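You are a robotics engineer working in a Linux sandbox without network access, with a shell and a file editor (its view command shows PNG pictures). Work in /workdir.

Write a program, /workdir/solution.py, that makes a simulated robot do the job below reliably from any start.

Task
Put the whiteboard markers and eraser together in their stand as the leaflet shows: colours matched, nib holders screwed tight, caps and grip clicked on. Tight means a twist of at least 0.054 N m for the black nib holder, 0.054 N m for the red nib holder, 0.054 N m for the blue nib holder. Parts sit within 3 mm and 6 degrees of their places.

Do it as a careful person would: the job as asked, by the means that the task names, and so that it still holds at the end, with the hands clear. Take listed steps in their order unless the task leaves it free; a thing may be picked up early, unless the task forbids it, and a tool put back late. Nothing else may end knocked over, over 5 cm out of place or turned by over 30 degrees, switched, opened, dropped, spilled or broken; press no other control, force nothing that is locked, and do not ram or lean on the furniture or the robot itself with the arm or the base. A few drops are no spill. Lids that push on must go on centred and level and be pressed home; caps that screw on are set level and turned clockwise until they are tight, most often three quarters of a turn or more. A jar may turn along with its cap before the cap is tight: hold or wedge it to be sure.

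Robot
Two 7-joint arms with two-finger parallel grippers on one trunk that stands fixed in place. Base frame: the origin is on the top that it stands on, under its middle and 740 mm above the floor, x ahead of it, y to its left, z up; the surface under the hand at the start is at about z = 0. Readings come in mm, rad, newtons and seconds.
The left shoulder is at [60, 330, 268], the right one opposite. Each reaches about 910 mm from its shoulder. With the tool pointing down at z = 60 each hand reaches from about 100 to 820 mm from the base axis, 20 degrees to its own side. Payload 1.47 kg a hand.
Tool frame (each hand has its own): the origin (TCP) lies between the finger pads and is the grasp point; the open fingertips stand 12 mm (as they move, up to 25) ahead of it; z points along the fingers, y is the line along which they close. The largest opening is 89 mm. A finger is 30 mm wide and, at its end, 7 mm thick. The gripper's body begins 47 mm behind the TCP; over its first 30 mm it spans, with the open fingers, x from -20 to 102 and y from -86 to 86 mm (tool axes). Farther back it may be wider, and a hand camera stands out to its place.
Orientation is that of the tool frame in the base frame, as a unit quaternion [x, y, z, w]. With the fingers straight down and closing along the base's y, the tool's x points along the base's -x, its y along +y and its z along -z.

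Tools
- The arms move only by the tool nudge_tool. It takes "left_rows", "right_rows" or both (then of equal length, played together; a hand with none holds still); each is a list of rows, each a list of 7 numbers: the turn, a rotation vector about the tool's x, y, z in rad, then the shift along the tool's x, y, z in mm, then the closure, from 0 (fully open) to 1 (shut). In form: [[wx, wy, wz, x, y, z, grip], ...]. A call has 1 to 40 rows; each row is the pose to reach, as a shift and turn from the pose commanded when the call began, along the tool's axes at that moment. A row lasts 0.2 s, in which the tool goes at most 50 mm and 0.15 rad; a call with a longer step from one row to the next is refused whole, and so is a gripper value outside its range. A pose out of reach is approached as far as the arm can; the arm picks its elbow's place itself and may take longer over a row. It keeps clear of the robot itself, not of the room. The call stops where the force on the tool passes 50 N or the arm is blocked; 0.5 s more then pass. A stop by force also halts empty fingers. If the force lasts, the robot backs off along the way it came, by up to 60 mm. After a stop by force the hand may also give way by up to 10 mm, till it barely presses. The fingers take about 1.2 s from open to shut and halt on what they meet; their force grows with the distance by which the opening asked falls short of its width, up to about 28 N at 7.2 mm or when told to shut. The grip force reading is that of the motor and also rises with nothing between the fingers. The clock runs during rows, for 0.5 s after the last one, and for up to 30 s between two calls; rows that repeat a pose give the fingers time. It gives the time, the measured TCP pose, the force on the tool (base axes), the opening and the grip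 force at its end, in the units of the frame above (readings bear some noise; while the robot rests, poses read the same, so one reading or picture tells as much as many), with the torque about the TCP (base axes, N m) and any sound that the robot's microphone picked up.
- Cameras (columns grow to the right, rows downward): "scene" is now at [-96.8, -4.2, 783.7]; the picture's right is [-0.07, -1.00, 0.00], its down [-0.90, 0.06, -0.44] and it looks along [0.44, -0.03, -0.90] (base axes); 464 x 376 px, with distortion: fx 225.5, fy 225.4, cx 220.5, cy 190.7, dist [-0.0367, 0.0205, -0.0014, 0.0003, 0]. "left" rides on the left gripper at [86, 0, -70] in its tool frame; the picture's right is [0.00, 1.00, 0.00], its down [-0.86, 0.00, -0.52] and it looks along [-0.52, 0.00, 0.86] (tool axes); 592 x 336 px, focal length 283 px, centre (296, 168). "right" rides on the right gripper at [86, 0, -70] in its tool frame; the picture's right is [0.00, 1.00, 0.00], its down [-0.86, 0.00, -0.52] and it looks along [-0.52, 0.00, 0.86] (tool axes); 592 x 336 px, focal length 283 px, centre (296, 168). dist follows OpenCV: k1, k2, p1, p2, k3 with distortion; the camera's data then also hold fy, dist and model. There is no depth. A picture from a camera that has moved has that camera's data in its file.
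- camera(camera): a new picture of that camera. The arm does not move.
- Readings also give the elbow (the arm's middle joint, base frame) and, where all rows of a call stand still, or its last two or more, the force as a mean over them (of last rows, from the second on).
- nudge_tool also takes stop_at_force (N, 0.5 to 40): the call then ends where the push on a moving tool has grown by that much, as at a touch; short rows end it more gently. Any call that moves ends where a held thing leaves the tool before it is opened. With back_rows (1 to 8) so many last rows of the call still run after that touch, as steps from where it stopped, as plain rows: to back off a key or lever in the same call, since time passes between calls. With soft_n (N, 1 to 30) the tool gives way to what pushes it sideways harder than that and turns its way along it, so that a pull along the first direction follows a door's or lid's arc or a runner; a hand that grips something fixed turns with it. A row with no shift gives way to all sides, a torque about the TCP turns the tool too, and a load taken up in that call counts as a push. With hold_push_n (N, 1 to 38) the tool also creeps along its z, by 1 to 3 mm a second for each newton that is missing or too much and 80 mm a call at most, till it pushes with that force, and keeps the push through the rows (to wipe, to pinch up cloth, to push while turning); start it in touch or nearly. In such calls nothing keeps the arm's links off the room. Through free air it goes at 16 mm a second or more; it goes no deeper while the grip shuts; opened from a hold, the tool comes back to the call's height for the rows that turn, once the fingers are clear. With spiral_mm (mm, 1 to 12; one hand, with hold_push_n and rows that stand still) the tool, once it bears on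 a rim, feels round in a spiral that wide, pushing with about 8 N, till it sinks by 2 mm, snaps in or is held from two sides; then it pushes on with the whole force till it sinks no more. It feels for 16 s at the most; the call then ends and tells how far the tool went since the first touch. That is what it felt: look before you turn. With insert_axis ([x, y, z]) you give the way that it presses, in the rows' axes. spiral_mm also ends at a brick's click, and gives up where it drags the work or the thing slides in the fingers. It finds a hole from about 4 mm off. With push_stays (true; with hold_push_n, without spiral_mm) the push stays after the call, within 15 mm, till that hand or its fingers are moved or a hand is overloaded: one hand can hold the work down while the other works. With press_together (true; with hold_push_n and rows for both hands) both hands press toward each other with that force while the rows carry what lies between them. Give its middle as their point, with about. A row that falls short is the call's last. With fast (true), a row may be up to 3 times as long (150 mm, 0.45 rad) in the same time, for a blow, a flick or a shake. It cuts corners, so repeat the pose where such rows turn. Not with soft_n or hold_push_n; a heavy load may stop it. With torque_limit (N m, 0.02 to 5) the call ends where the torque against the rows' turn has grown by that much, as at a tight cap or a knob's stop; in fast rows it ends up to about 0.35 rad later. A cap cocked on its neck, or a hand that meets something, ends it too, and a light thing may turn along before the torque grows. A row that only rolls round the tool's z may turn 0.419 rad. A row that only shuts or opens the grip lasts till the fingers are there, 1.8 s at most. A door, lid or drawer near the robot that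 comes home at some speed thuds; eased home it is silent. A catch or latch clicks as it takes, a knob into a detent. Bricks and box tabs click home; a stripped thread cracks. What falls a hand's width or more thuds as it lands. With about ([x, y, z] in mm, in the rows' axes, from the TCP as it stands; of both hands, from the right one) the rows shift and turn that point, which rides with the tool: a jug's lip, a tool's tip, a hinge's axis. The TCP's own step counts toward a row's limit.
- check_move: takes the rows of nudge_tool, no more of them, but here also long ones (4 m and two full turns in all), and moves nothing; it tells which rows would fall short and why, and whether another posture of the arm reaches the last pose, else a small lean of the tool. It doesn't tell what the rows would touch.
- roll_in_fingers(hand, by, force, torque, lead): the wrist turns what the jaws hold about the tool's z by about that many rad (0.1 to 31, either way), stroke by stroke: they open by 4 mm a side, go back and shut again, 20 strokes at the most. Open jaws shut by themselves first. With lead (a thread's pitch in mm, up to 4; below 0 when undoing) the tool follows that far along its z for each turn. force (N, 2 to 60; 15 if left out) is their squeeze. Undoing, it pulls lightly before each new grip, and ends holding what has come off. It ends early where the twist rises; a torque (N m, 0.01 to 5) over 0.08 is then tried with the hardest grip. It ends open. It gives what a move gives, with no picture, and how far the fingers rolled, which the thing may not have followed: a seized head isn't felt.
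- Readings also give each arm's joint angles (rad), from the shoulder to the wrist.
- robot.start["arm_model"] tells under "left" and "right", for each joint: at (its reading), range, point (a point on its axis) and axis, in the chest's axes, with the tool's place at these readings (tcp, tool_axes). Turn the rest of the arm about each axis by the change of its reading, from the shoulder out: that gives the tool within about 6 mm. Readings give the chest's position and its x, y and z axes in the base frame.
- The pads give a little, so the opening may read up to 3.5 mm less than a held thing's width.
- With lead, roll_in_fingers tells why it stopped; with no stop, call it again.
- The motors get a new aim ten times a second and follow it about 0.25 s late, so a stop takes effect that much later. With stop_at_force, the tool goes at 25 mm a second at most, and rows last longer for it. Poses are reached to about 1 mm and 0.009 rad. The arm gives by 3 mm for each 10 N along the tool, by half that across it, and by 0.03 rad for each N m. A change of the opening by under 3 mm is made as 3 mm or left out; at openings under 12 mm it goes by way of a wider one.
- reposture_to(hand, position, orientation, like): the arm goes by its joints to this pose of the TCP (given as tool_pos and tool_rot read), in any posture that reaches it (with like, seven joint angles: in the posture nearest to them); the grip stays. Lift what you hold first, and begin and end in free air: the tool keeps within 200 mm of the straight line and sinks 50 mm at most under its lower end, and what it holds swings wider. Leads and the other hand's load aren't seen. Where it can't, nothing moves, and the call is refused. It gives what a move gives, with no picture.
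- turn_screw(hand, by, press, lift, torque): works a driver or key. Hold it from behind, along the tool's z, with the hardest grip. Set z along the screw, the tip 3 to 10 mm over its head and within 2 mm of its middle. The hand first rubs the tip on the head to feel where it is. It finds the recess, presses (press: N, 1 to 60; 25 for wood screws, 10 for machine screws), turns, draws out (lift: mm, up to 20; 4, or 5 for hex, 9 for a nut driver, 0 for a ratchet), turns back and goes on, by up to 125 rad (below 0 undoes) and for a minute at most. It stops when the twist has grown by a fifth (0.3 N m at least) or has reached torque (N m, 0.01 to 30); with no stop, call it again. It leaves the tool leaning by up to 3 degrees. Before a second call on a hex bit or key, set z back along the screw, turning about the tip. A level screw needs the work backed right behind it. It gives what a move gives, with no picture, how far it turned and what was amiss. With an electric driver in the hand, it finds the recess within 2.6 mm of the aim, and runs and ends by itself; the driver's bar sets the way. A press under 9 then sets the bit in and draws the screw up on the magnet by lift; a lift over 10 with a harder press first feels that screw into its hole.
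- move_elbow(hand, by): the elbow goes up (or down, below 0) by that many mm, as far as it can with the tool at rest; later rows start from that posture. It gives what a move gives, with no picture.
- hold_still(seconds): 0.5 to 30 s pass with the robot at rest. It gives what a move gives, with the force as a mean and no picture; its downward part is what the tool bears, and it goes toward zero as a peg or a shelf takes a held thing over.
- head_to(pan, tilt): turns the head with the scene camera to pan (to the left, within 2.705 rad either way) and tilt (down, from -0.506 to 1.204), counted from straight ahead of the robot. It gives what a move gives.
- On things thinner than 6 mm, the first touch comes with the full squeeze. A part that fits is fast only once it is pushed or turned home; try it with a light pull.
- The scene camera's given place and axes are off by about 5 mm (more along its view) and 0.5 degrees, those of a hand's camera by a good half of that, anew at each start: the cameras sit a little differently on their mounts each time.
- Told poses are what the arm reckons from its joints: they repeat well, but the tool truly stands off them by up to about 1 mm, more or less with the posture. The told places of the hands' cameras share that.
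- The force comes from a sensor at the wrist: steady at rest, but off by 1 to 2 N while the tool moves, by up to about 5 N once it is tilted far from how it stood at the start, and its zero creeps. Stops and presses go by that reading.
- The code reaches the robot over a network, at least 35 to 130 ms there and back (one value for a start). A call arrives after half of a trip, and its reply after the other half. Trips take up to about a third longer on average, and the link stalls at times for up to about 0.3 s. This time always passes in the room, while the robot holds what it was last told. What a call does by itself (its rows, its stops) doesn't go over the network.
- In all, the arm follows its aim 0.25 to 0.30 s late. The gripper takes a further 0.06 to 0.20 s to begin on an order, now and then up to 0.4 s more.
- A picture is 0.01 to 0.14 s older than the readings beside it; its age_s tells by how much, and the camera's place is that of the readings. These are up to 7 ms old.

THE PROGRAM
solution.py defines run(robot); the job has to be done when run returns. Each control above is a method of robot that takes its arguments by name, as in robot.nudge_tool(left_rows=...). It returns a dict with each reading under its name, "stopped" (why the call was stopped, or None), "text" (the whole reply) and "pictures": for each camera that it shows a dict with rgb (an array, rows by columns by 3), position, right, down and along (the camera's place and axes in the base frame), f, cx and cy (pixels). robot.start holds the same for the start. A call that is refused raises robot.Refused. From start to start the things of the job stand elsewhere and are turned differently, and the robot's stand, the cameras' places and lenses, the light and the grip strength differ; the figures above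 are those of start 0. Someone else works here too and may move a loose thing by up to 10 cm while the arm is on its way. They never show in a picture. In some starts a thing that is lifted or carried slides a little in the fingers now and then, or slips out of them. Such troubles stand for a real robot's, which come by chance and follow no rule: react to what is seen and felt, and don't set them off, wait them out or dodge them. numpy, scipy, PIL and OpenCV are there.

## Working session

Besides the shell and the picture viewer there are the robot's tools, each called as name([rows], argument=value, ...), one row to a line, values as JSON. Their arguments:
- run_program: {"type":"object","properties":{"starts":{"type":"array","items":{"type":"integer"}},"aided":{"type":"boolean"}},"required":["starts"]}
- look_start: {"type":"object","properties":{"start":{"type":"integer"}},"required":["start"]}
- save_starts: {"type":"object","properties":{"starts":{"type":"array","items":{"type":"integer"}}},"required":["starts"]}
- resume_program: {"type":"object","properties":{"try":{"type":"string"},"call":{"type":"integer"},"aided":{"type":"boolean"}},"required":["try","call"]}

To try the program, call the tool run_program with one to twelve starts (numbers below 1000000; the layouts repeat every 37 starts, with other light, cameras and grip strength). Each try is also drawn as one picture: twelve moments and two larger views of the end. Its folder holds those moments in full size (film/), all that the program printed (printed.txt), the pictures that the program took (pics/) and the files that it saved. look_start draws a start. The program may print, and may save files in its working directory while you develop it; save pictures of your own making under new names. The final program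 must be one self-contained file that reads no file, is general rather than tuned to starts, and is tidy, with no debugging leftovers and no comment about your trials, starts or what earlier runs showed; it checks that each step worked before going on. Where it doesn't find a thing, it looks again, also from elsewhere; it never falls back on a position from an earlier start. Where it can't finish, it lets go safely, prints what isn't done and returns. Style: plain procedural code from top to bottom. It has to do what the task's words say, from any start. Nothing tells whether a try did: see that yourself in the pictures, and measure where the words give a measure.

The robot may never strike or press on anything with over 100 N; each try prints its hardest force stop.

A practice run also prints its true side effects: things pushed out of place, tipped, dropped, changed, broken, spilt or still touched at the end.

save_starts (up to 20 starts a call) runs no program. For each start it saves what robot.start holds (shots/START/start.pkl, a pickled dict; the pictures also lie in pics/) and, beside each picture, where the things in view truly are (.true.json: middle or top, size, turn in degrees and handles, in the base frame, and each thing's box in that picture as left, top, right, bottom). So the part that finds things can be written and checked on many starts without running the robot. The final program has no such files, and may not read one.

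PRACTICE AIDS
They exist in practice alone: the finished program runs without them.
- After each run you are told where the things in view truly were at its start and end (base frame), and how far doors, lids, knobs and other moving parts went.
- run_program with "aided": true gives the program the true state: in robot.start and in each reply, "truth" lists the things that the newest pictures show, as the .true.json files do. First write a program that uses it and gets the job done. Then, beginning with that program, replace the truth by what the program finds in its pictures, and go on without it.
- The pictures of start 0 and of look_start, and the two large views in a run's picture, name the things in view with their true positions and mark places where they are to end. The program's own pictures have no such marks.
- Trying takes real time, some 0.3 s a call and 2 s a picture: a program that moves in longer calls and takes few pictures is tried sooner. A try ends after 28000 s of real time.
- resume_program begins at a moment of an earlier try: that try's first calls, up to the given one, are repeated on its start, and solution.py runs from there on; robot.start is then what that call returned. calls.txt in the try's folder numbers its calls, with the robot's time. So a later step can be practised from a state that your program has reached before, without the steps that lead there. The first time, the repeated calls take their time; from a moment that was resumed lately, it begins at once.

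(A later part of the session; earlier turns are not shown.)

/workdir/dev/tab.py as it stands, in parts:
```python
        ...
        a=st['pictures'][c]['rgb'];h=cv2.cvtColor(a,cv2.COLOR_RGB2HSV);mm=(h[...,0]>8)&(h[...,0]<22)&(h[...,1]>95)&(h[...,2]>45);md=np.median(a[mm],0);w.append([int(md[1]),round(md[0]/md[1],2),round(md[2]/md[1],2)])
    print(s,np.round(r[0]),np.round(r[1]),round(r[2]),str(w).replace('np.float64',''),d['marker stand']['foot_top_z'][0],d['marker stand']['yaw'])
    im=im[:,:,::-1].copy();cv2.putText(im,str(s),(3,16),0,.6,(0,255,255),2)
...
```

```bash
cd /workdir; grep -nE "lost rack|search rack|follow rack|=====|stopped in row|stopped \(" runs/056_start716/log.txt | grep -v "force grew" | sed 's/np.float64//g; s/  */ /g' | cut -c1-170 | head -70; grep -n "50 N\|passed" runs/056_start716/log.txt | cut -c1-250; cat src/20_clearance.py
```

```text
7: 14.5 search rack 0.59 [183.49 -59.43] [array([0.76, 0.88, 0.49])]
10: 28.4 follow rack [-0.73 -1.91] -1.1 sup 0.72 agr 1.00 sight 0.81 r 295 steep 0.79
26: 59.4 follow rack [-0.27 -0.43] -0.2 sup 0.69 agr 0.89 sight 1.00 r 290 steep 0.90
31: 63.8 follow rack [-0.75 -1.14] -0.0 sup 0.79 agr 1.00 sight 0.44 r 427 steep 0.85
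39: 75.7 follow rack [-0.27 -0.95] -0.2 sup 0.82 agr 0.98 sight 0.50 r 307 steep 0.97
50: 96.0 follow rack [0.16 1.29] -0.0 sup 0.83 agr 0.97 sight 0.99 r 398 steep 0.91
55: 108.5 follow rack [-0.13 1.47] -0.3 sup 0.79 agr 1.00 sight 0.35 r 559 steep 0.53
62: 112.5 ===== black barrel
66: 122.7 follow rack [-0.22 1.29] 0.1 sup 0.79 agr 0.86 sight 0.82 r 170 steep 0.86
70: 138.1 follow rack [-3.24 -2.33] -0.1 sup 0.54 agr 0.83 sight 0.62 r 437 steep 0.29
75: 150.6 * nudge_tool stopped in row 2 (right hand): it sank and bears again, or is held from two sides; the commanded pose is now the measured one []
80: 155.0 follow rack [-2.58 -2.14] 0.1 sup 0.60 agr 0.76 sight 0.84 r 450 steep 0.36
86: 155.0 ===== red barrel
90: 171.2 follow rack [ 0.9 -0.06] 0.1 sup 0.76 agr 1.00 sight 0.71 r 229 steep 0.87
98: 196.8 * nudge_tool stopped in row 2 (left hand): it sank and bears again, or is held from two sides; the commanded pose is now the measured one []
105: 201.1 ===== blue barrel
108: 206.2 follow rack [ 0.31 -1.03] -0.3 sup 0.87 agr 0.91 sight 0.68 r 179 steep 0.99
116: 228.7 follow rack [-1.97 -1.07] 0.5 sup 0.96 agr 1.00 sight 0.37 r 377 steep 0.51
119: 228.7 ===== black cartridge
204: 334.9 ===== red cartridge
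208: 358.2 follow rack [0.39 0.33] 0.4 sup 1.00 agr 1.00 sight 0.81 r 256 steep 0.91
217: 385.5 ===== blue cartridge
220: 390.7 follow rack [-1.08 -0.17] -0.2 sup 0.93 agr 0.98 sight 0.94 r 234 steep 0.91
224: 404.9 follow rack [-1.37 -0.46] 0.2 sup 1.00 agr 0.94 sight 0.42 r 407 steep 0.61
229: 417.2 follow rack [-1.28 -0.51] 0.3 sup 1.00 agr 1.00 sight 0.27 r 431 steep 0.66
231: 417.2 ===== black cartridge
248: 459.2 follow rack [-0.48 0.98] 0.0 sup 0.81 agr 0.82 sight 0.75 r 256 steep 0.96
262: 484.6 ===== black nib holder
342: 667.9 ===== red nib holder
416: 801.1 ===== blue nib holder
504:1018.3 ===== black cap
564:1123.2 * reposture_to stopped (right hand): the held thing left the tool; the commanded pose is now the measured one []
565:1123.2 off the way right stopped (right hand): the held thing left the tool; the commanded pose is now the measured one [0.29 0.03 0.73 2.48 0.04 0.77 0.51] [0.14 0.0
570:1130.8 * reposture_to stopped (right hand): the force on the tool passed its limit at 50 N (the readings are from after the stop); the commanded pose is now the measu
571:1130.8 off the way right stopped (right hand): the force on the tool passed its limit at 50 N (the readings are from after the stop); the commanded pose is now the me
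677:1220.8 ===== red cap
746:1280.3 ===== blue cap
787:1397.2 ===== black cap
840:1546.9 ===== red cap
909:1605.7 ===== pad
928:1656.5 ===== grip
960:1730.2 ===== red cap
570:1130.8   * reposture_to stopped (right hand): the force on the tool passed its limit at 50 N (the readings are from after the stop); the commanded pose is now the measured one []
571:1130.8 off the way right stopped (right hand): the force on the tool passed its limit at 50 N (the readings are from after the stop); the commanded pose is now the measured one [ 0.43  0.02  0.69  2.63 -0.21  0.85  0.44] [ 0.17 -0.    0.94  2.6  
# -------------------------------------------------------------------------------------- clearance
# A solid is a box with rounded edges, packed as one row: middle, axes, half sizes, radius.

def solid(pose, half, radius=0.0):
    return np.concatenate([pose[:3, 3], pose[:3, :3].ravel(), half, [radius]])


def rod(start, end, radius):
    start, end = np.array(start, float), np.array(end, float)
    along = end - start
    axes = rotation_z(heading_of(along)) @ rotation_y(np.arctan2(np.hypot(*along[:2]), along[2]))
    return solid(frame((start + end) / 2, axes), (0, 0, np.linalg.norm(along) / 2), radius)


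def gaps(points, solids):
    """Signed distances, points by solids."""
    axes = solids[:, 3:12].reshape(-1, 3, 3)
    local = points @ np.hstack(axes) - np.einsum("mi,mij->mj", solids[:, :3], axes).ravel()
    over = abs(local).reshape(len(points), -1, 3) - solids[:, 12:15]
    deepest = np.maximum(np.maximum(over[..., 0], over[..., 1]), over[..., 2])
    outside = np.maximum(over, 0)
    return np.sqrt(np.einsum("nmi,nmi->nm", outside, outside)) + np.minimum(deepest, 0) - solids[:, 15]


POLE = np.array([(-3.0, 0, 120), (-175, 0, 780)])
MAST = np.array([rod(*POLE, 20), solid(shift(-2, 0, 22), (16, 16, 0), 27),
                 rod((-2, 0, 40), (-2, 0, 85), 36), solid(shift(-12, 0, 110), (78, 16, 6), 8),
                 solid(shift(-145, 0, 790), (30, 30, 10), 50)])
FEET = np.array([part for x, y, _ in SHOULDER.values()
                 for part in (solid(shift(x, y, -30), (12, 12, 0), 56), rod((x, y, 25), (x - 85, y, 25), 24))])
# The robot keeps its hands out of these zones round an arm's base: middle and half length in x, radius, lower and upper end.
GUARDED = np.array([(-6, 24, 66, 31, 88), (0, 7, 62, 88, 300)])
COLUMN = {hand: rod(shoulder - 225 * UP, shoulder, 52)[None] for hand, shoulder in SHOULDER.items()}


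def solids_of(name):
    kind, pose = kind_of(name), things[name]
    if kind == "leaflet":
        depth, height = LEAFLET_TOP
        board = pose @ shift(depth / 2, 0, height / 2) @ tip_over(np.arctan2(depth, height))
        return [solid(board, (3, LEAFLET_WIDTH / 2, np.hypot(depth, height) / 2), 8),
                solid(pose @ shift(0.75 * LEAFLET_FOOT, 0, 60), (LEAFLET_FOOT / 4, LEAFLET_WIDTH / 2, 60), 8)]
    if kind in BLOCK:
        half, doubt = np.array(BLOCK[kind]) / 2, 2.5 * (kind == "rack")
        return [solid(pose @ shift(z=half[2] - doubt), half, 1.5 + doubt)]
    radius = thickness_of(name) / 2
    return [solid(pose @ shift(z=length_of(name) / 2), (0, 0, length_of(name) / 2 - radius / 2), radius + 1.5)]


def obstacles(skip=(), cautious=True):
    """The solids of all that is known; while a tall thing is missing, it may be anywhere on the table."""
    rows = [row for name in things if name not in skip for row in solids_of(name)]
    unknown = cautious and ("stand" not in things or (racked and "rack" not in things))
    return np.array(rows + [solid(shift(z=150 * bool(unknown) - 500), (5000, 5000, 500))] + room.get("walls", []))


def fingertips(width):
    """How far the fingertips stand ahead of the TCP."""
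    return np.interp(width, (0, 21, 45, 62, FULLY_OPEN), (24.7, 25.3, 23.6, 20.9, 12.5))


def hand_balls(width, load=None):
    """Balls over the gripper and its load, in the tool frame: x, y, z, radius, room to keep."""
    tips, half = fingertips(width), width / 2
    finger = [(x, half + 3.5, tips - 3.5, 3.5, 0) for x in (-11.5, -4, 4, 11.5)]
    finger += [(x, half + 4, tips - 11, 4, 0) for x in (-11, 0, 11)]
    finger += [(x, half + 6, tips - back, 6.5, 1) for x in (-9, 9) for back in (22, 33, 44)]
    root = np.array([0, half + 13, tips - 54, 13, 3])
    knuckle = np.array([0, 43 + 0.37 * width, -37 - 0.35 * width, 13, 3])
    finger = np.array(finger + [root, (root + knuckle) / 2, knuckle])
    balls = [np.c_[PALM_BALLS, np.full(len(PALM_BALLS), 5)], finger, finger * (1, -1, 1, 1, 1)]
    if load:
        name, grasp = load
        if kind_of(name) in BLOCK:
            radius, spots = 10, [(x, y, 10) for x in (-41, -14, 14, 41) for y in (-13, 13)]
        else:
            radius = thickness_of(name) / 2
            spots = [(0, 0, z) for z in np.linspace(radius, length_of(name) - radius, 6)]
        balls.append(np.c_[carry(grasp, spots), np.tile((radius, 0), (len(spots), 1))])
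    return np.vstack(balls)


def hand_room(pose, balls, solids):
    """The least gap between the gripper alone and the solids, the mast and the arms' bases."""
    points = carry(pose, balls[:, :3])
    gap = gaps(points, np.vstack([solids, MAST, FEET])) - (balls[:, 3] + balls[:, 4])[:, None]
    (x, y, z), (middle, half, radius, low, high) = points.T[..., None], GUARDED.T
    across = np.hypot(np.maximum(abs(x - SHOULDER["left"][0] - middle) - half, 0), abs(y) - SHOULDER["left"][1]) - radius
    return min(gap.min(), (np.maximum(across, np.maximum(low - z, z - high)) - balls[:, 3:4]).min())


def arm_balls(hand, many, balls):
    """The centres (postures by balls by 3), radii and links of the balls over an arm and its hand."""
    origins, frames = forward(hand, many)
    links = np.r_[ARM_BALLS[:, 0], np.full(len(balls), 7)].astype(int)
    local = np.vstack([ARM_BALLS[:, 1:4] * (1, -SIDE[hand], 1), balls[:, :3]])
    centres = origins[:, links] + np.einsum("nbij,bj->nbi", frames[:, links], local)
    return centres, np.r_[ARM_BALLS[:, 4], balls[:, 3]], links


def arm_solids(hand, joints=None):
    balls = np.vstack([PALM_BALLS, [(0, y, z, 36) for y in (-42, 42) for z in (-50, -8)]])
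    posture = joints_of(hand) if joints is None else joints
    centres, radii, _ = arm_balls(hand, posture[None], balls)
    return np.array([solid(frame(centre), (0, 0, 0), radius) for centre, radius in zip(centres[0], radii)])


def least_gap(centres, radii, solids):
    """For each posture, the least gap between its balls and the solids."""
    middle = centres.mean(0)
    reach = np.linalg.norm(centres - middle, axis=2).max(0) + radii + 50
    close = gaps(middle, solids) < reach[:, None]
    if not close.any():
        return np.full(len(centres), 50.0)
    chosen = close.any(1)
    gap = gaps(centres[:, chosen].reshape(-1, 3), solids[close.any(0)]).min(1)
    return np.minimum((gap.reshape(len(centres), -1) - radii[chosen]).min(1), 50)


def clearance(hand, many, balls, solids, other_arm, caution=1.0):
    """For each posture, the room that is left beyond the margins, to the room and to the robot."""
    centres, radii, links = arm_balls(hand, many, balls)
    margins = np.r_[np.where(ARM_BALLS[:, 0] > 1, caution * LINK_MARGIN, 0), balls[:, 4]]
    moving = links > 0
    to_room = least_gap(centres[:, moving], (radii + margins)[moving], solids)
    to_mast = least_gap(centres[:, moving], radii[moving], np.vstack([MAST, FEET])) - caution * MAST_MARGIN
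    coarse, radii = (links < 7) | (radii > 12), radii + 6 * (radii < 15)
    to_other = least_gap(centres[:, moving], radii[moving], other_arm)
    first, second = np.nonzero((links[:, None] - links[None] >= 3) & (coarse | (np.arange(len(links)) % 3 == 0))[:, None])
    between = np.linalg.norm(centres[:, first] - centres[:, second], axis=2) - radii[first] - radii[second]
    near_wrist = (links[first] == 7) & (links[second] == 4)
    to_self = (between + 18 * near_wrist).min(1)
    return np.minimum(np.minimum(to_room, to_mast), np.minimum(to_other, to_self) - caution * BODY_MARGIN)
```

```bash
cd /workdir; sed -n '119,203p' runs/056_start716/log.txt | sed 's/np.float64//g; s/  */ /g' | cut -c1-170 | grep -v "follow\|noted" | head -60; echo ......; sed -n '504,676p' runs/056_start716/log.txt | sed 's/np.float64//g; s/  */ /g' | cut -c1-210 | grep -v "follow stand\|bear\| tap " | head -110
```

```text
 228.7 ===== black cartridge
 228.7 plan black cartridge right (0.75, (0.22), (0.29))
 238.1 refused reposture_to it found no way there; nothing moved
 238.1 off the way right None [ 0.17 -1.04 0.58 2.53 0.02 1.74 -0.72] [ 0.03 -0.97 0.36 2.1 -0.23 2.02 -1.02]
 245.0 refused reposture_to it found no way there; nothing moved
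 245.0 off the way right None [ 0.28 -0.44 0.59 2.53 0.25 1.3 -0.1 ] [ 0.3 -0.34 0.84 2.61 0.37 0.98 -1.25]
 245.0 refused reposture_to it found no way there; nothing moved
 245.0 off the way right None [ 0.29 -0.39 0.71 2.57 0.31 1.14 -0.68] [ 0.3 -0.34 0.84 2.61 0.37 0.98 -1.25]
 245.0 refused reposture_to it found no way there; nothing moved
 245.0 off the way right None [ 0.29 -0.39 0.71 2.57 0.31 1.14 -0.68] [ 0.3 -0.34 0.84 2.61 0.37 0.98 -1.25]
 245.0 not arrived right [ 0.28 -0.44 0.59 2.53 0.25 1.3 -0.1 ] [ 0.3 -0.34 0.84 2.61 0.37 0.98 -1.25]
 245.0 plan black cartridge right (0.75, (0.15), (0.29))
 249.1 refused reposture_to it found no way there; nothing moved
 249.1 last step right 119.26455306358292
 254.1 not arrived right [ 0.28 -0.49 0.69 2.55 0.19 1.27 -0.52] [ 0.23 -0.48 0.83 2.59 0.33 1.14 -0.93]
 254.1 plan black cartridge right (0.75, (0.15), (0.27))
 258.4 refused reposture_to it found no way there; nothing moved
 258.4 off the way right None [ 0.63 -0.38 0.31 2.54 0.08 1.27 -0.17] [ 0.41 -0.54 1.18 2.85 -0.08 0.95 -0.23]
 259.8 refused reposture_to it found no way there; nothing moved
 259.8 off the way right None [ 0.63 -0.38 0.31 2.54 0.08 1.27 -0.17] [ 0.54 -0.46 0.73 2.7 -0.01 1.11 -0.2 ]
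 261.0 refused reposture_to it found no way there; nothing moved
 261.0 last step right 63.13169917789092
 264.3 not arrived right [ 0.63 -0.38 0.31 2.54 0.08 1.27 -0.17] [ 0.58 -0.42 0.51 2.61 0.04 1.2 -0.19]
 264.3 plan black cartridge right (0.75, (0.12), (0.25))
 267.9 refused reposture_to it found no way there; nothing moved
 267.9 last step right 99.13750918982659
 271.2 not arrived right [ 0.61 -0.39 0.23 2.55 0.18 1.27 0.21] [ 0.58 -0.42 0.51 2.61 0.05 1.2 -0.18]
 271.2 plan black cartridge right (0.75, (0.13), (0.25))
 274.1 refused reposture_to it found no way there; nothing moved
 274.1 last step right 34.66628000659958
 277.4 not arrived right [ 0.71 -0.43 0.34 2.58 -0.02 1.23 -0.56] [ 0.58 -0.42 0.51 2.61 0.05 1.2 -0.18]
 277.4 plan black cartridge right (0.75, (0.18), (0.25))
 280.4 refused reposture_to it found no way there; nothing moved
 280.4 off the way right None [ 0.05 -0.73 0.73 2.74 0.45 1.58 -1.6 ] [ 0.58 -0.42 0.51 2.61 0.05 1.2 -0.18]
 280.4 refused reposture_to it found no way there; nothing moved
 280.4 off the way right None [ 0.22 -0.38 0.76 2.69 0.57 1.39 -0.07] [ 0.58 -0.42 0.51 2.61 0.05 1.2 -0.18]
 283.9 refused reposture_to it found no way there; nothing moved
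 283.9 off the way right None [-0.1 -0.61 0.82 2.55 0.53 1.39 0.1 ] [-0.08 -0.49 1.12 2.59 0.72 1.34 0.45]
 283.9 refused reposture_to it found no way there; nothing moved
 283.9 off the way right None [-0.09 -0.55 0.97 2.57 0.62 1.37 0.28] [-0.08 -0.49 1.12 2.59 0.72 1.34 0.45]
 283.9 not arrived right [-0.1 -0.61 0.82 2.55 0.53 1.39 0.1 ] [-0.08 -0.49 1.12 2.59 0.72 1.34 0.45]
 283.9 plan black cartridge right (0.45, (0.41), (0.48))
 286.7 refused reposture_to it found no way there; nothing moved
 286.7 off the way right None [ 0.07 -0.79 0.95 2.6 0.38 1.27 1.95] [-0.08 -0.49 1.11 2.59 0.72 1.34 0.45]
 288.5 refused reposture_to it found no way there; nothing moved
 288.5 last step right 87.60194454055969
 292.4 not arrived right [ 0.07 -0.79 0.95 2.6 0.38 1.27 1.95] [ 0.01 -0.72 1.01 2.61 0.55 1.31 1.35]
 292.4 plan black cartridge right (0.45, (0.41), (0.44))
 296.5 refused reposture_to it found no way there; nothing moved
 296.5 last step right 93.63479267196477
 302.0 not arrived right [ 0.21 -0.59 0.8 2.57 0.23 1.26 2.34] [-0.06 -0.84 1.08 2.6 0.52 1.31 1.91]
 302.0 plan black cartridge right (0.75, (0.32), (0.32))
 308.2 refused reposture_to it found no way there; nothing moved
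 308.2 off the way right None [ 0.59 -0.46 0.16 2.62 0.29 1.22 0.59] [ 0.37 -0.45 0.72 2.66 0.41 1.4 1.28]
 308.2 refused reposture_to it found no way there; nothing moved
 308.2 off the way right None [ 0.48 -0.46 0.44 2.64 0.35 1.31 0.94] [ 0.37 -0.45 0.72 2.66 0.41 1.4 1.28]
 308.2 refused reposture_to it found no way there; nothing moved
 308.2 off the way right None [ 0.48 -0.46 0.44 2.64 0.35 1.31 0.94] [ 0.37 -0.45 0.72 2.66 0.41 1.4 1.28]
 308.2 refused reposture_to it found no way there; nothing moved
 308.2 off the way right None [ 0.44 -0.46 0.53 2.65 0.37 1.34 1.05] [ 0.37 -0.45 0.72 2.66 0.41 1.4 1.28]
......
1018.3 ===== black cap
1024.9 picture 46 right
1024.9 hollow black cap -0.77 -0.82
1024.9 noted black cap ['[-0.3 -0.1 -0.5]'] r 188 oriented 
1024.9 plan black cap right (0.0, (0.36), (0.63))
1028.5 picture 47 right
1028.5 noted pad ['[-0.5 0.2 -2. ]'] r 226 [-0. 0. 1.]
1028.5 hollow black cap -0.98 -0.78
1028.5 noted black cap ['[-0.6 0.3 -0.5]'] r 152 oriented 
1033.5 gripped black cap right 20.8 [ 0.25 -0.29 0.49] [ 0.6 0.5 -0.5]
1041.3 picture 48 right
1046.2 down cap True [-0.72 -0.38 0.09] [0.4 0.2 1.2] 20.8
1052.4 refused reposture_to it found no way there; nothing moved
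1052.4 off the way right None [ 0.54 -0.77 -0.59 2.63 -0.43 1.22 -1.33] [ 0.69 -0.79 -0.89 2.12 0.36 1.55 -1.54]
1053.7 refused reposture_to it found no way there; nothing moved
1053.7 off the way right None [ 0.54 -0.77 -0.59 2.63 -0.43 1.22 -1.33] [ 0.6 -0.77 -0.73 2.37 -0.02 1.38 -1.45]
1053.7 refused reposture_to it found no way there; nothing moved
1053.7 off the way right None [ 0.54 -0.77 -0.59 2.63 -0.43 1.22 -1.33] [ 0.6 -0.77 -0.73 2.37 -0.02 1.38 -1.45]
1053.7 refused reposture_to it found no way there; nothing moved
1053.7 off the way right None [ 0.57 -0.77 -0.66 2.5 -0.22 1.3 -1.39] [ 0.6 -0.77 -0.73 2.37 -0.02 1.38 -1.45]
1053.7 not arrived right [ 0.54 -0.77 -0.59 2.63 -0.43 1.22 -1.33] [ 0.6 -0.77 -0.73 2.37 -0.02 1.38 -1.45]
1053.7 picture 49 left
1053.7 shown black cap 0.95
1057.7 picture 50 right
1057.7 shown black cap 0.99
1064.2 press black cap [ 0.45 -0.2 6.5 ] [-0.4 -1. -0.5]
1065.6 picture 51 right
1065.6 shown black cap 0.99
1069.2 picture 52 right
1074.5 gripped black cap right 20.8 [-0.01 0. 0. ] [ 1. 0. -0.3]
1089.0 refused reposture_to it found no way there; nothing moved
1089.0 off the way right None [ 1.53 -0.01 -0.64 2.42 -0.01 0.73 1.05] [ 1.54 -0.18 -0.15 2.53 -0.36 1.14 1.56]
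1089.0 refused reposture_to it found no way there; nothing moved
1089.0 off the way right None [ 1.53 -0.01 -0.64 2.42 -0.01 0.73 1.05] [ 1.54 -0.18 -0.15 2.53 -0.36 1.14 1.56]
1090.4 refused reposture_to it found no way there; nothing moved
1090.4 last step right 108.16822057172888
1096.5 picture 53 right
1096.5 bare 0.000 18045.0
1104.9 laid black cap [320. -10. 0.]
1104.9 plan black cap right (0.0, (0.1), (0.64))
1109.4 refused reposture_to it found no way there; nothing moved
1109.4 off the way right None [-0.14 -0.02 1.03 2.42 0.02 0.73 0.87] [-0.29 -0.34 1.4 2.6 0.03 1.1 2.18]
1111.1 refused reposture_to it found no way there; nothing moved
1111.1 last step right 107.74498325996946
1115.6 picture 54 right
1115.6 hollow black cap 0.00 -0.89
1115.6 noted black cap ['[ 1. 0.2 -0. ]'] r 180 oriented 
1115.6 moved black cap [320. -10. 0.] [320.04 -7.76 -0. ]
1115.6 plan black cap right (0.0, (0.13), (0.64))
1122.1 refused reposture_to it found no way there; nothing moved
1122.1 off the way right None [ 0.44 -0. 0.45 2.41 0. 0.73 0.63] [0.13 0.06 1.01 2.54 0.09 0.8 0.39]
1123.2 * reposture_to stopped (right hand): the held thing left the tool; the commanded pose is now the measured one []
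1123.2 off the way right stopped (right hand): the held thing left the tool; the commanded pose is now the measured one [0.29 0.03 0.73 2.48 0.04 0.77 0.51] [0.14 0.05 0.95 2.52 0.06 0.78 0.45]
1124.4 refused reposture_to it found no way there; nothing moved
1124.4 last step right 71.09224597143427
1127.8 not arrived right [ 0.44 -0. 0.45 2.41 0. 0.73 0.63] [0.1 0.03 0.89 2.47 0.02 0.76 0.55]
1127.8 plan black cap right (0.0, (0.08), (0.65))
1130.8 * reposture_to stopped (right hand): the force on the tool passed its limit at 50 N (the readings are from after the stop); the commanded pose is now the measured one []
1130.8 off the way right stopped (right hand): the force on the tool passed its limit at 50 N (the readings are from after the stop); the commanded pose is now the measured one [ 0.43 0.02 0.69 2.63 -0.21 0.85 
1130.8 refused reposture_to it found no way there; nothing moved
1130.8 off the way right None [ 0.44 -0. 0.45 2.41 0. 0.73 0.1 ] [ 0.17 -0. 0.94 2.6 -0.15 0.84 0.44]
1131.9 refused reposture_to it found no way there; nothing moved
1131.9 last step right 74.89314114689871
1136.6 picture 55 right
1136.6 hollow black cap 0.00 -0.88
1136.6 noted black cap ['[ 0.9 -0. -0. ]'] r 181 oriented 
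1142.8 gripped black cap right 20.8 [-0.26 -0.5 -0.3 ] [ 1. -0.2 -0.1]
1144.6 no way right [-0.68 -0.23 1.57 2.4 0.33 0.77 -0.11] [-0.84 -0.79 0.57 2.59 0.41 1.28 -0.21]
1144.6 not arrived right [-0.84 -0.79 0.57 2.59 0.41 1.28 -0.21] [-0.68 -0.23 1.57 2.4 0.33 0.77 -0.11]
1144.6 no way right [-0.68 -0.23 1.57 2.4 0.33 0.77 -0.11] [-0.89 -0.81 0.61 2.59 0.45 1.29 0.28]
1144.6 not arrived right [-0.89 -0.81 0.61 2.59 0.45 1.29 0.28] [-0.68 -0.23 1.57 2.4 0.33 0.77 -0.11]
1144.6 no way right [-0.68 -0.23 1.57 2.4 0.33 0.77 -0.11] [-0.84 -0.79 0.57 2.59 0.41 1.28 -0.73]
1144.6 not arrived right [-0.84 -0.79 0.57 2.59 0.41 1.28 -0.73] [-0.68 -0.23 1.57 2.4 0.33 0.77 -0.11]
1157.4 refused reposture_to it found no way there; nothing moved
1157.4 off the way right None [ 0.43 0.35 0.64 2.03 -0.27 0.85 -0.31] [ 0.31 0.11 0.7 2.45 -0.5 0.92 0.62]
1157.4 refused reposture_to it found no way there; nothing moved
1157.4 off the way right None [ 0.43 0.35 0.64 2.03 -0.27 0.85 -0.31] [ 0.31 0.11 0.7 2.45 -0.5 0.92 0.62]
1157.4 refused reposture_to it found no way there; nothing moved
1157.4 off the way right None [ 0.37 0.23 0.67 2.24 -0.39 0.89 0.16] [ 0.31 0.11 0.7 2.45 -0.5 0.92 0.62]
1157.4 refused reposture_to it found no way there; nothing moved
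1157.4 off the way right None [ 0.37 0.23 0.67 2.24 -0.39 0.89 0.16] [ 0.31 0.11 0.7 2.45 -0.5 0.92 0.62]
1157.4 not arrived right [ 0.43 0.35 0.64 2.03 -0.27 0.85 -0.31] [ 0.31 0.11 0.7 2.45 -0.5 0.92 0.62]
1162.8 refused reposture_to it found no way there; nothing moved
1162.8 off the way right None [ 0.56 0.18 0.71 2.23 -0.17 0.78 0.21] [ 0.65 -0.27 0.7 2.5 0.23 0.86 -0. ]
1162.8 refused reposture_to it found no way there; nothing moved
1162.8 off the way right None [ 0.6 -0.04 0.71 2.37 0.03 0.82 0.1 ] [ 0.65 -0.27 0.7 2.5 0.23 0.86 -0. ]
1162.8 refused reposture_to it found no way there; nothing moved
1162.8 off the way right None [ 0.6 -0.04 0.71 2.37 0.03 0.82 0.1 ] [ 0.65 -0.27 0.7 2.5 0.23 0.86 -0. ]
1164.0 refused reposture_to it found no way there; nothing moved
1164.0 off the way right None [ 0.59 0.03 0.71 2.32 -0.04 0.81 0.14] [ 0.59 -0.12 0.73 2.41 0.11 0.83 0.06]
1164.0 not arrived right [ 0.56 0.18 0.71 2.23 -0.17 0.78 0.21] [ 0.59 -0.12 0.73 2.41 0.11 0.83 0.06]
1164.0 refused reposture_to it found no way there; nothing moved
1164.0 off the way right None [0.81 0.23 0.62 2.31 0.29 1.08 0.07] [ 0.59 -0.12 0.73 2.41 0.11 0.83 0.06]
1166.9 refused reposture_to it found no way there; nothing moved
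1166.9 off the way right None [ 0.85 0.39 0.37 1.92 -0.18 0.87 -0.35] [ 0.81 0.04 0.75 2.41 -0.45 1.44 0.51]
1166.9 refused reposture_to it found no way there; nothing moved
1166.9 off the way right None [ 0.83 0.21 0.56 2.16 -0.31 1.15 0.08] [ 0.81 0.04 0.75 2.41 -0.45 1.44 0.51]
1166.9 refused reposture_to it found no way there; nothing moved
1166.9 off the way right None [ 0.83 0.21 0.56 2.16 -0.31 1.15 0.08] [ 0.81 0.04 0.75 2.41 -0.45 1.44 0.51]
1166.9 not arrived right [ 0.85 0.39 0.37 1.92 -0.18 0.87 -0.35] [ 0.81 0.04 0.75 2.41 -0.45 1.44 0.51]
1166.9 refused reposture_to it found no way there; nothing moved
1166.9 off the way right None [ 1.1 0.28 0.36 2.17 -0.15 1.1 -0.09] [ 0.81 0.04 0.75 2.41 -0.45 1.44 0.51]
1166.9 refused reposture_to it found no way there; nothing moved
1166.9 off the way right None [ 1.02 0.25 0.4 2.03 -0.23 1.23 0.15] [ 0.81 0.04 0.75 2.41 -0.45 1.44 0.51]
1166.9 no way right [ 0.81 0.04 0.75 2.41 -0.45 1.44 0.51] [ 0.99 0.62 0.19 1.53 -0.13 1.01 -0.28]
1166.9 not arrived right [ 0.99 0.62 0.19 1.53 -0.13 1.01 -0.28] [ 0.81 0.04 0.75 2.41 -0.45 1.44 0.51]
1166.9 LAST RESORT black cap [160.6 -80.5 126.7]
1175.6 hold black cap [-0.84 -0.49 -0.85] 4 w 20.8 nudge_tool
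1178.6 find 1 black cap spot [ 125. -150. 10.] doubt 1649
1201.2 picture 56 left
```

```bash
cd /workdir; cat src/30_motion.py
```

```text
# ----------------------------------------------------------------------------------------- motion

def ask(robot, control, **arguments):
    """Call a control and keep its readings; None if it is refused."""
    try:
        reply = getattr(robot, control)(**arguments)
    except robot.Refused as why:
        note("refused", control, why)  # dbg
        return None
    now.update({key: value for key, value in reply.items() if key != "pictures"})
    sounds.extend(word for line in reply["text"].splitlines() if "heard" in line for word in re.findall("[a-z]+", line))
    if reply["stopped"] or "heard" in reply["text"]: note("  *", control, reply["stopped"], [line for line in reply["text"].splitlines() if "heard" in line]) if "as much as was asked" not in (reply["stopped"] or "") else 0  # dbg
    TRUTH[0] = reply.get("truth", TRUTH[0])  # dbg
    for hand in held: note("      hold", held[hand][0], HOLD(hand), control) if HOLD(hand) else 0  # dbg
    for hand in [hand for hand in held if width_of(hand) < 6 or "left the tool" in (reply["stopped"] or "")]:
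        note("LOST", held[hand][0], tool_of(hand)[:3, 3])  # dbg
        name, grasp = held.pop(hand)
        last_seen[name] = let_go_at[name] = middle_of(name, tool_of(hand) @ grasp)
        oriented.pop(name, None)
    return reply


def joints_of(hand):
    return np.array(now[hand + "_joint angles"], float)


def tool_of(hand):
    return frame(now[hand + "_tool_pos"], Rotation.from_quat(now[hand + "_tool_rot"]).as_matrix())


def width_of(hand):
    return now[hand + "_grip_width"]


def force_on(hand):
    return np.array(now[hand + "_wrist_force"], float)


def balls_of(hand):
    return hand_balls(width_of(hand), held.get(hand))


def row(hand, turn=(0, 0, 0), move=(0, 0, 0)):
    return [float(value) for value in (*turn, *move, np.clip(1 - opening[hand] / FULLY_OPEN, 0, 1))]


def nudge(robot, hand, rows, **options):
    return ask(robot, "nudge_tool", **{hand + "_rows": rows}, **options)


def set_fingers(robot, hand, width):
    for _ in range(3):
        if opening[hand] == width and width_of(hand) > width - 4:
            return
        opening[hand] = width
        nudge(robot, hand, [row(hand)])


def glide(robot, hand, pose, step=25.0, **options):
    """One straight move of the tool; tells whether it ran to its end."""
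    here = tool_of(hand)
    turn, move = turn_between(here, pose), carry(inverse(here), pose[:3, 3])
    count = int(np.clip(np.ceil(max(np.linalg.norm(move) / step, np.linalg.norm(turn) / 0.12)), 1, 40))
    reply = nudge(robot, hand, [row(hand, turn * k / count, move * k / count) for k in range(1, count + 1)], **options)
    return bool(reply) and not reply["stopped"]


def step(robot, hand, moves):
    """Shift the tool through points that are given in base axes, from where it was last told to be."""
    nudge(robot, hand, [row(hand, move=move) for move in np.array(moves, float) @ tool_of(hand)[:3, :3]])


def is_at(hand, pose, within=1.0):
    here = tool_of(hand)
    return distance(here, pose) < within and np.linalg.norm(turn_between(here, pose)) < within / 60


def settle(robot, hand, pose, within=1.0, **options):
    """Go straight to a pose and take out what the move left over."""
    for _ in range(3):
        if is_at(hand, pose, within):
            return True
        if not glide(robot, hand, pose, **options):
            return False
    return is_at(hand, pose, 2 * within + 1)


def find_way(hand, goal, solids, other_arm):
    """Postures that lead from the present one to the goal along free straight lines, or None."""
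    start, balls = joints_of(hand), balls_of(hand)
    ends = np.minimum(clearance(hand, np.array([start, goal]), balls, solids, other_arm), 0) - 1
    weights = np.array([1, 1, 0.8, 0.8, 0.5, 0.5, 0.25])

    def free(a, b):
        count = int(np.linalg.norm((b - a) * weights) / 0.035) + 2
        for stride in (5, 1):
            way = a + np.linspace(0, 1, count)[::-stride, None] * (b - a)
            from_ends = np.linalg.norm((way[:, None] - [start, goal]) * weights, axis=2)
            wanted = np.minimum((ends + 60 * from_ends).min(1), 15)
            if (clearance(hand, way, balls, solids, other_arm) < wanted).any():
                return False
        return True

    if free(start, goal):
        return [goal]
    trees = [[[start]], [[goal]]]
    for attempt in range(500):
        grown, met = trees[attempt % 2], trees[1 - attempt % 2]
        base = grown[chance.integers(len(grown))][-1]
        tool = tool_at(hand, base)
        above = postures(hand, shift(*chance.normal(130 * (UP if attempt % 4 < 2 else -tool[:3, 2]), 50)) @ tool)
        if len(above) and attempt % 6 < 4:
            sample = above[np.argmin(np.linalg.norm(above - base - chance.normal(0, 0.2, 7), axis=1))]
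        else:
            sample = base + chance.random() * (met[0][0] - base) * 0.6 + chance.normal(0, 0.2, 7) / weights
            sample = np.clip(sample, LOWEST + 0.1, HIGHEST - 0.1)
        branch = min(grown, key=lambda way: np.linalg.norm((way[-1] - sample) * weights))
        if not free(branch[-1], sample):
            continue
        grown.append(branch + [sample])
        for twig in sorted(met, key=lambda way: np.linalg.norm((way[-1] - sample) * weights))[:2]:
            if free(sample, twig[-1]):
                way = (grown[-1] + twig[::-1])[::1 - 2 * (attempt % 2)]
                short, i = [], 0
                while i < len(way) - 1:
                    i = next(j for j in range(len(way) - 1, i, -1) if j == i + 1 or free(way[i], way[j]))
                    short.append(way[i])
                return short
    return None


def apart(hand, first, second):
    """The farthest that any part of an arm is from its place in another posture."""
    centres = arm_balls(hand, np.array([first, second]), PALM_BALLS)[0]
    return np.linalg.norm(centres[0] - centres[1], axis=1).max()


def follow(robot, hand, goal):
    """Bring the arm into a posture, in steps short enough for it to keep to the planned way."""
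    limits = np.array([0.8, 0.7, 0.9, 0.9, 1.1, 1.1, 2.0])
    for stride in (1, 0.6, 0.4, 0.3):
        if apart(hand, joints_of(hand), goal) < 8:
            return True
        way = find_way(hand, goal, obstacles(), arm_solids(OTHER[hand]))
        if way is None:
            note("no way", hand, joints_of(hand), goal)  # dbg
            return False
        steps = []
        for a, b in zip([joints_of(hand)] + way, way):
            steps += list(np.linspace(a, b, int((abs(b - a) / limits).max() / stride) + 2)[1:])
        for posture in steps:
            pose = tool_at(hand, posture)
            reply = ask(robot, "reposture_to", hand=hand, position=pose[:3, 3].tolist(),
                        orientation=Rotation.from_matrix(pose[:3, :3]).as_quat().tolist(), like=posture.tolist())
            if not reply and posture is steps[-1] and apart(hand, joints_of(hand), goal) < 120:
                note("last step", hand, apart(hand, joints_of(hand), goal))  # dbg
                return glide(robot, hand, pose, 12, stop_at_force=5)  # a straight move may come closer to the body
            if not reply or reply["stopped"] or apart(hand, joints_of(hand), posture) > 45:
                note("off the way", hand, reply and reply["stopped"], posture, joints_of(hand))  # dbg
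                break
        else:
            return True
        if is_at(hand, tool_at(hand, goal), 3):
            return True
    return False


def rest_postures(hand):
    """Postures that keep an idle arm high and turned away from the work, the best first."""
    return [np.array([swing, lean, 0, bend, 0, 3 - lean - bend, joints_of(hand)[6]])
            for forms in (((0.1, 1.55), (-0.25, 1.55)), ((0.55, 1.1), (-0.7, 1.7)))
            for swing in (-1.6, -2.1, -1.2, -2.6, -2.9, -0.8, -0.4, 0, 0.4, 0.8) for lean, bend in forms]


def stand_aside(robot, hand, needed=()):
    """Rest an arm where it leaves room for the postures that the other arm needs."""
    other, choices = OTHER[hand], rest_postures(hand)
    free = clearance(hand, np.array(choices), balls_of(hand), obstacles(), COLUMN[other]) > 20
    choices = [posture for posture, fits in zip(choices, free) if fits]
    choices.sort(key=lambda posture: abs(posture - joints_of(hand)).max() > 0.3)
    if len(needed):
        centres, radii, _ = arm_balls(other, np.array(needed), balls_of(other))
        choices.sort(key=lambda posture: -min(least_gap(centres, radii, arm_solids(hand, posture)).min(), 40))
    return any(abs(posture - joints_of(hand)).max() < 0.3 or follow(robot, hand, posture) for posture in choices[:3])


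def travel(robot, hand, chain):
    """Go to the first posture of a chain, with the other arm clear of all of it."""
    if not stand_aside(robot, OTHER[hand], chain):
        stand_aside(robot, hand)
        stand_aside(robot, OTHER[hand], chain)
    return follow(robot, hand, chain[0])


def reach(hand, poses, balls, solids, caution):
    """The easiest chain of like postures through the poses, as (cost, chain), or None."""
    options = [postures(hand, pose) for pose in poses]
    if not all(len(many) for many in options):
        return None
    chains = [options[-1]]
    for many, pose, later in zip(options[-2::-1], poses[-2::-1], poses[:0:-1]):
        change = np.linalg.norm(chains[0][:, None] - many[None], axis=2)
        allowed = 0.25 + distance(pose, later) / 130 + 1.5 * np.linalg.norm(turn_between(pose, later))
        alike = change.min(1) < allowed
        chains = [many[change.argmin(1)[alike]]] + [chain[alike] for chain in chains]
    if not len(chains[0]):
        return None
    costs = (strain(hand, chains[0]) + strain(hand, chains[-1])) / 2
    costs += 0.06 * np.linalg.norm(chains[0] - joints_of(hand), axis=1)
    order = np.flatnonzero(costs < 3.5)
    for _, arm, chain, way in shunned:
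        if distance(way[0], poses[0]) < 80:
            costs += 0.6 * (np.linalg.norm(turn_between(way[0], poses[0])) < 0.1)
            costs += 1.0 * (arm == hand) * (abs(chains[0] - chain[0]).max(1) < 0.35)
    order = order[np.argsort(costs[order])]
    order = order[np.unique((np.linspace(0, 1, 20) ** 2 * (len(order) - 1)).astype(int))] if len(order) else order
    for many in chains[::-1]:
        if len(order):
            spare = clearance(hand, many[order], balls, solids, COLUMN[OTHER[hand]], caution)
            costs[order] += 0.02 * np.clip(15 - spare, 0, None)
            order = order[spare > 0]
    if not len(order):
        return None
    best = order[np.argmin(costs[order])]
    return costs[best], [many[best] for many in chains]
```

```bash
cd /workdir; for d in runs/05[0156]_start*; do s=${d##*start}; echo -n "$(basename $d)(L$((s%37))):$(grep -c refused $d/log.txt) "; done; echo; sed -n 1,200p src/10_geometry.py | grep -n "SHOULDER\|LOWEST\|HIGHEST\|MARGIN" ; grep -n "def strain" -A16 src/10_geometry.py; grep -n "def postures" -A45 src/10_geometry.py; cat dev/env.py
```

```text
050_start335(L2):12 050_start349(L16):0 050_start350(L17):0 050_start367(L34):0 050_start417(L10):0 050_start419(L12):4 050_start421(L14):1 050_start422(L15):0 050_start425(L18):11 050_start426(L19):4 051_start417(L10):0 051_start425(L18):1 051_start427(L20):0 051_start428(L21):0 051_start430(L23):0 051_start431(L24):0 051_start432(L25):0 051_start440(L33):0 051_start442(L35):57 051_start445(L1):1 055_start482(L1):0 055_start483(L2):0 055_start484(L3):4 055_start489(L8):0 055_start492(L11):2 055_start494(L13):88 055_start498(L17):0 055_start511(L30):3 055_start515(L34):6 055_start701(L35):71 056_start482(L1):0 056_start519(L1):0 056_start701(L35):0 056_start710(L7):0 056_start713(L10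):1 056_start716(L13):63 056_start720(L17):0 056_start724(L21):0 056_start728(L25):0 056_start738(L35):0 
43:LEAFLET_MARGIN = 16  # blank along its lower edge
53:SHOULDER = {"left": np.array([60.0, 330, 268]), "right": np.array([60.0, -330, 268])}
55:LOWEST = np.array([-3.054, -2.024, -3.054, -0.052, -3.054, -1.658, -3.054])
56:HIGHEST = np.array([3.054, 2.059, 3.054, 3.159, 3.054, 3.106, 3.054])
74:LINK_MARGIN, MAST_MARGIN, BODY_MARGIN = 15, 12, 26  # kept to the things, to the mast and to the arms
319:def strain(hand, many):
320-    """How awkward postures are: near the joints' ends, twisted, stretched, folded, or with a low elbow."""
321-    used = (2 * many - LOWEST - HIGHEST) / (HIGHEST - LOWEST)
322-    elbow_height = forward(hand, many)[0][:, 3, 2]
323-    return ((used ** 6).sum(1) + 0.15 * (used[:, [0, 2, 4]] ** 2).sum(1) + ((565 - elbow_height) / 220) ** 2
324-            + np.clip(0.5 - many[:, 5], 0, 1) + 2 * np.clip(1.15 - many[:, 3], 0, 1) + 6 * np.clip(many[:, 3] - 2.7, 0, 1))
325-
326-
290:def postures(hand, pose, reserve=0.12):
291-    """The postures that reach a pose, in closed form for each angle of the last joint."""
292-    q7 = np.radians(np.arange(-174, 175, 2.0))
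293-    wrist_axes = pose[:3, :3] @ FLANGE @ rotation_z(-q7)
294-    wrist = carry(pose, -OFFSETS[7]) - wrist_axes @ OFFSETS[6] - SHOULDER[hand]
295-    upper_arm, forearm = OFFSETS[2] + OFFSETS[3], OFFSETS[4]
296-    a, b = np.linalg.norm(upper_arm), np.linalg.norm(forearm)
297-    bend = ((wrist ** 2).sum(1) - a * a - b * b) / (2 * a * b)
298-    q4 = np.arccos(np.clip(bend, -1, 1)) + np.arcsin(upper_arm[0] / a) - np.arcsin(forearm[0] / b)
299-    from_elbow = rotation_y(-q4) @ upper_arm + forearm
300-    from_wrist = np.einsum("nji,nj->ni", wrist_axes, wrist)
301-    swing = from_elbow[:, 2] / np.hypot(from_wrist[:, 0], from_wrist[:, 2])
302-    possible = (bend > -1) & (bend < 0.96) & (abs(swing) < 1)
303-    found = []
304-    for wrist_flip in (1, -1):
305-        q6 = np.arctan2(-from_wrist[:, 0], from_wrist[:, 2]) + wrist_flip * np.arccos(np.clip(swing, -1, 1))
306-        q6 = wrap(q6, -2.4)
307-        rolled = np.einsum("nij,nj->ni", rotation_y(q6), from_wrist)
308-        q5 = wrap(heading_of(from_elbow.T) - heading_of(rolled.T))
309-        axes = wrist_axes @ rotation_y(-q6) @ rotation_z(-q5) @ rotation_y(-q4)
310-        for flip in (1, -1):
311-            q1 = np.arctan2(flip * axes[:, 1, 2], flip * axes[:, 0, 2])
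312-            q2 = flip * np.arccos(np.clip(axes[:, 2, 2], -1, 1))
313-            q3 = np.arctan2(flip * axes[:, 2, 1], -flip * axes[:, 2, 0])
314-            found.append(np.stack([q1, q2, q3, q4, q5, q6, q7], -1)[possible])
315-    found = np.vstack(found) * JOINT_SIGNS[hand]
316-    return found[((found > LOWEST + reserve) & (found < HIGHEST - reserve)).all(1)]
317-
318-
319-def strain(hand, many):
320-    """How awkward postures are: near the joints' ends, twisted, stretched, folded, or with a low elbow."""
321-    used = (2 * many - LOWEST - HIGHEST) / (HIGHEST - LOWEST)
322-    elbow_height = forward(hand, many)[0][:, 3, 2]
323-    return ((used ** 6).sum(1) + 0.15 * (used[:, [0, 2, 4]] ** 2).sum(1) + ((565 - elbow_height) / 220) ** 2
324-            + np.clip(0.5 - many[:, 5], 0, 1) + 2 * np.clip(1.15 - many[:, 3], 0, 1) + 6 * np.clip(many[:, 3] - 2.7, 0, 1))
325-
326-
import glob,sys
sys.path.insert(0,'/workdir/dev')
_src=''.join(open(f).read() for f in ['/workdir/src/10_geometry.py','/workdir/src/05_debug.py']+sorted(glob.glob('/workdir/src/[2-9]*.py'))+['/workdir/dev/truthlib.py'])
exec(compile(_src.replace('open("log.txt", "w")','sys.stdout'),'all','exec'))
open('/tmp/all.py','w').write(_src)
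from layouts import layout
def reset():
    for d in(now,opening,held,things,room,slots,mounting,balance,tints,last_seen,trust): d.clear()
    done.clear();racked.clear();calibration.update(left=.5,right=.5)
def start(s):
    reset();st=pickle.load(open(f'/workdir/shots/{s}/start.pkl','rb'));now.update(st);return st
def show(view,items=(),scale=2,mask=True,crop=None,flip=None):
    im=np.clip(255*(view['rgb'][:,:,::-1]/2.4)**.75,0,255).astype(np.uint8)
    if mask: im[view['seen']<.5]//=2
    im=cv2.resize(im,None,fx=scale,fy=scale,interpolation=cv2.INTER_CUBIC)
    for shape,pose,col in items:
        for c,pieces in shape:
            p,n=outline(view,pieces,pose,1.5);p=carry(pose,p);p=p[carry(view['to_camera'],p)[:,2]>10]
            for u in ((project(view,p)+.5)*scale-.5).round().astype(int):
                if 0<=u[0]<im.shape[1] and 0<=u[1]<im.shape[0]: im[u[1],u[0]]=col
    if crop is not None:
        u=((project(view,np.array(crop[0],float))+.5)*scale).astype(int);r=crop[1]
        im=cv2.copyMakeBorder(im,2*r,2*r,2*r,2*r,0);u=np.clip(u+2*r,r,np.array(im.shape[1::-1])-r);im=im[u[1]-r:u[1]+r,u[0]-r:u[0]+r]
    return np.ascontiguousarray(im[::-1,::-1]) if view['camera']!='scene' else im
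def sheet(ims,cols,out='/workdir/view/a.png',labels=None):
    h=max(i.shape[0] for i in ims);w=max(i.shape[1] for i in ims);S=np.zeros((h*((len(ims)+cols-1)//cols),w*cols,3),np.uint8)
    for k,i in enumerate(ims):
        S[k//cols*h:k//cols*h+i.shape[0],k%cols*w:k%cols*w+i.shape[1]]=i
        if labels: cv2.putText(S,str(labels[k]),(k%cols*w+3,k//cols*h+13),0,.45,(0,255,255),1)
    cv2.imwrite(out,S)
def loadv(f,state=True):
    d=pickle.load(open(f,'rb'));now.update(d['now']);d['picture']['rgb']=cv2.imdecode(d['picture']['rgb'],1)
    if state:
        for k in('things','held','room','slots','mounting'): globals()[k].clear();globals()[k].update(d[k])
        done[:]=d['done'];racked[:]=d['racked']
    return prepare(d['camera'],d['picture']),d
def yaw(p): return heading_of(p[:3,0])
def rack_of(T):
    a,b=T['blue barrel'][:3,3],T['red barrel'][:3,3]; c=T['blue cartridge'][:3,3]; k=T['black barrel'][:3,3]
    p=(c+k)/2;p[2]=0; return frame(p)@spin(heading_of(b-a))
def default_slots():
    slots.update({c+' '+k:(x,RACK_ROWS[k]) for k,cs in(('barrel',('blue','black','red')),('cartridge',('red','blue','black'))) for c,x in zip(cs,RACK_COLUMNS)})
def files(run): return sorted(glob.glob(f'/workdir/runs/{run}/v*.pkl'))
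def loadx(f):
    v,d=loadv(f); seated[:]=d.get('seated',d['done']); T=load_truth(d['truth'] or [])
    return v,d,T
def load_state(f):
    """state from truth, for pictures of oracle runs"""
    v,d,T=loadx(f); s=int(f.split('start')[1].split('/')[0]); L=load_truth(layout(s).values()); default_slots()
    if 'stand' in T: things['stand']=T['stand']
    things.setdefault('stand',L['stand']); things['rack']=rack_of(L); H=[h[0] for h in held.values()]
    for n in T:
        if n not in seated+racked+H and n!='leaflet' and (kind_of(n) in PROFILE and T[n][2,3]>7 and is_upright(T[n]) or n in('pad','grip') and T[n][2,3]>20): seated.append(n); things[n]=T[n]
    for n in racked: things[n]=L[n]
    TRUTH[0]=d['truth']
    if '/01' in f or '/02' in f and int(f.split('runs/')[1][:3])<25:
        h=v['camera']
        if h in mounting: mounting[h]=mounting[h]@shift(z=-2.1); v=prepare(h,d['picture'])
    return v,d,T,L
```

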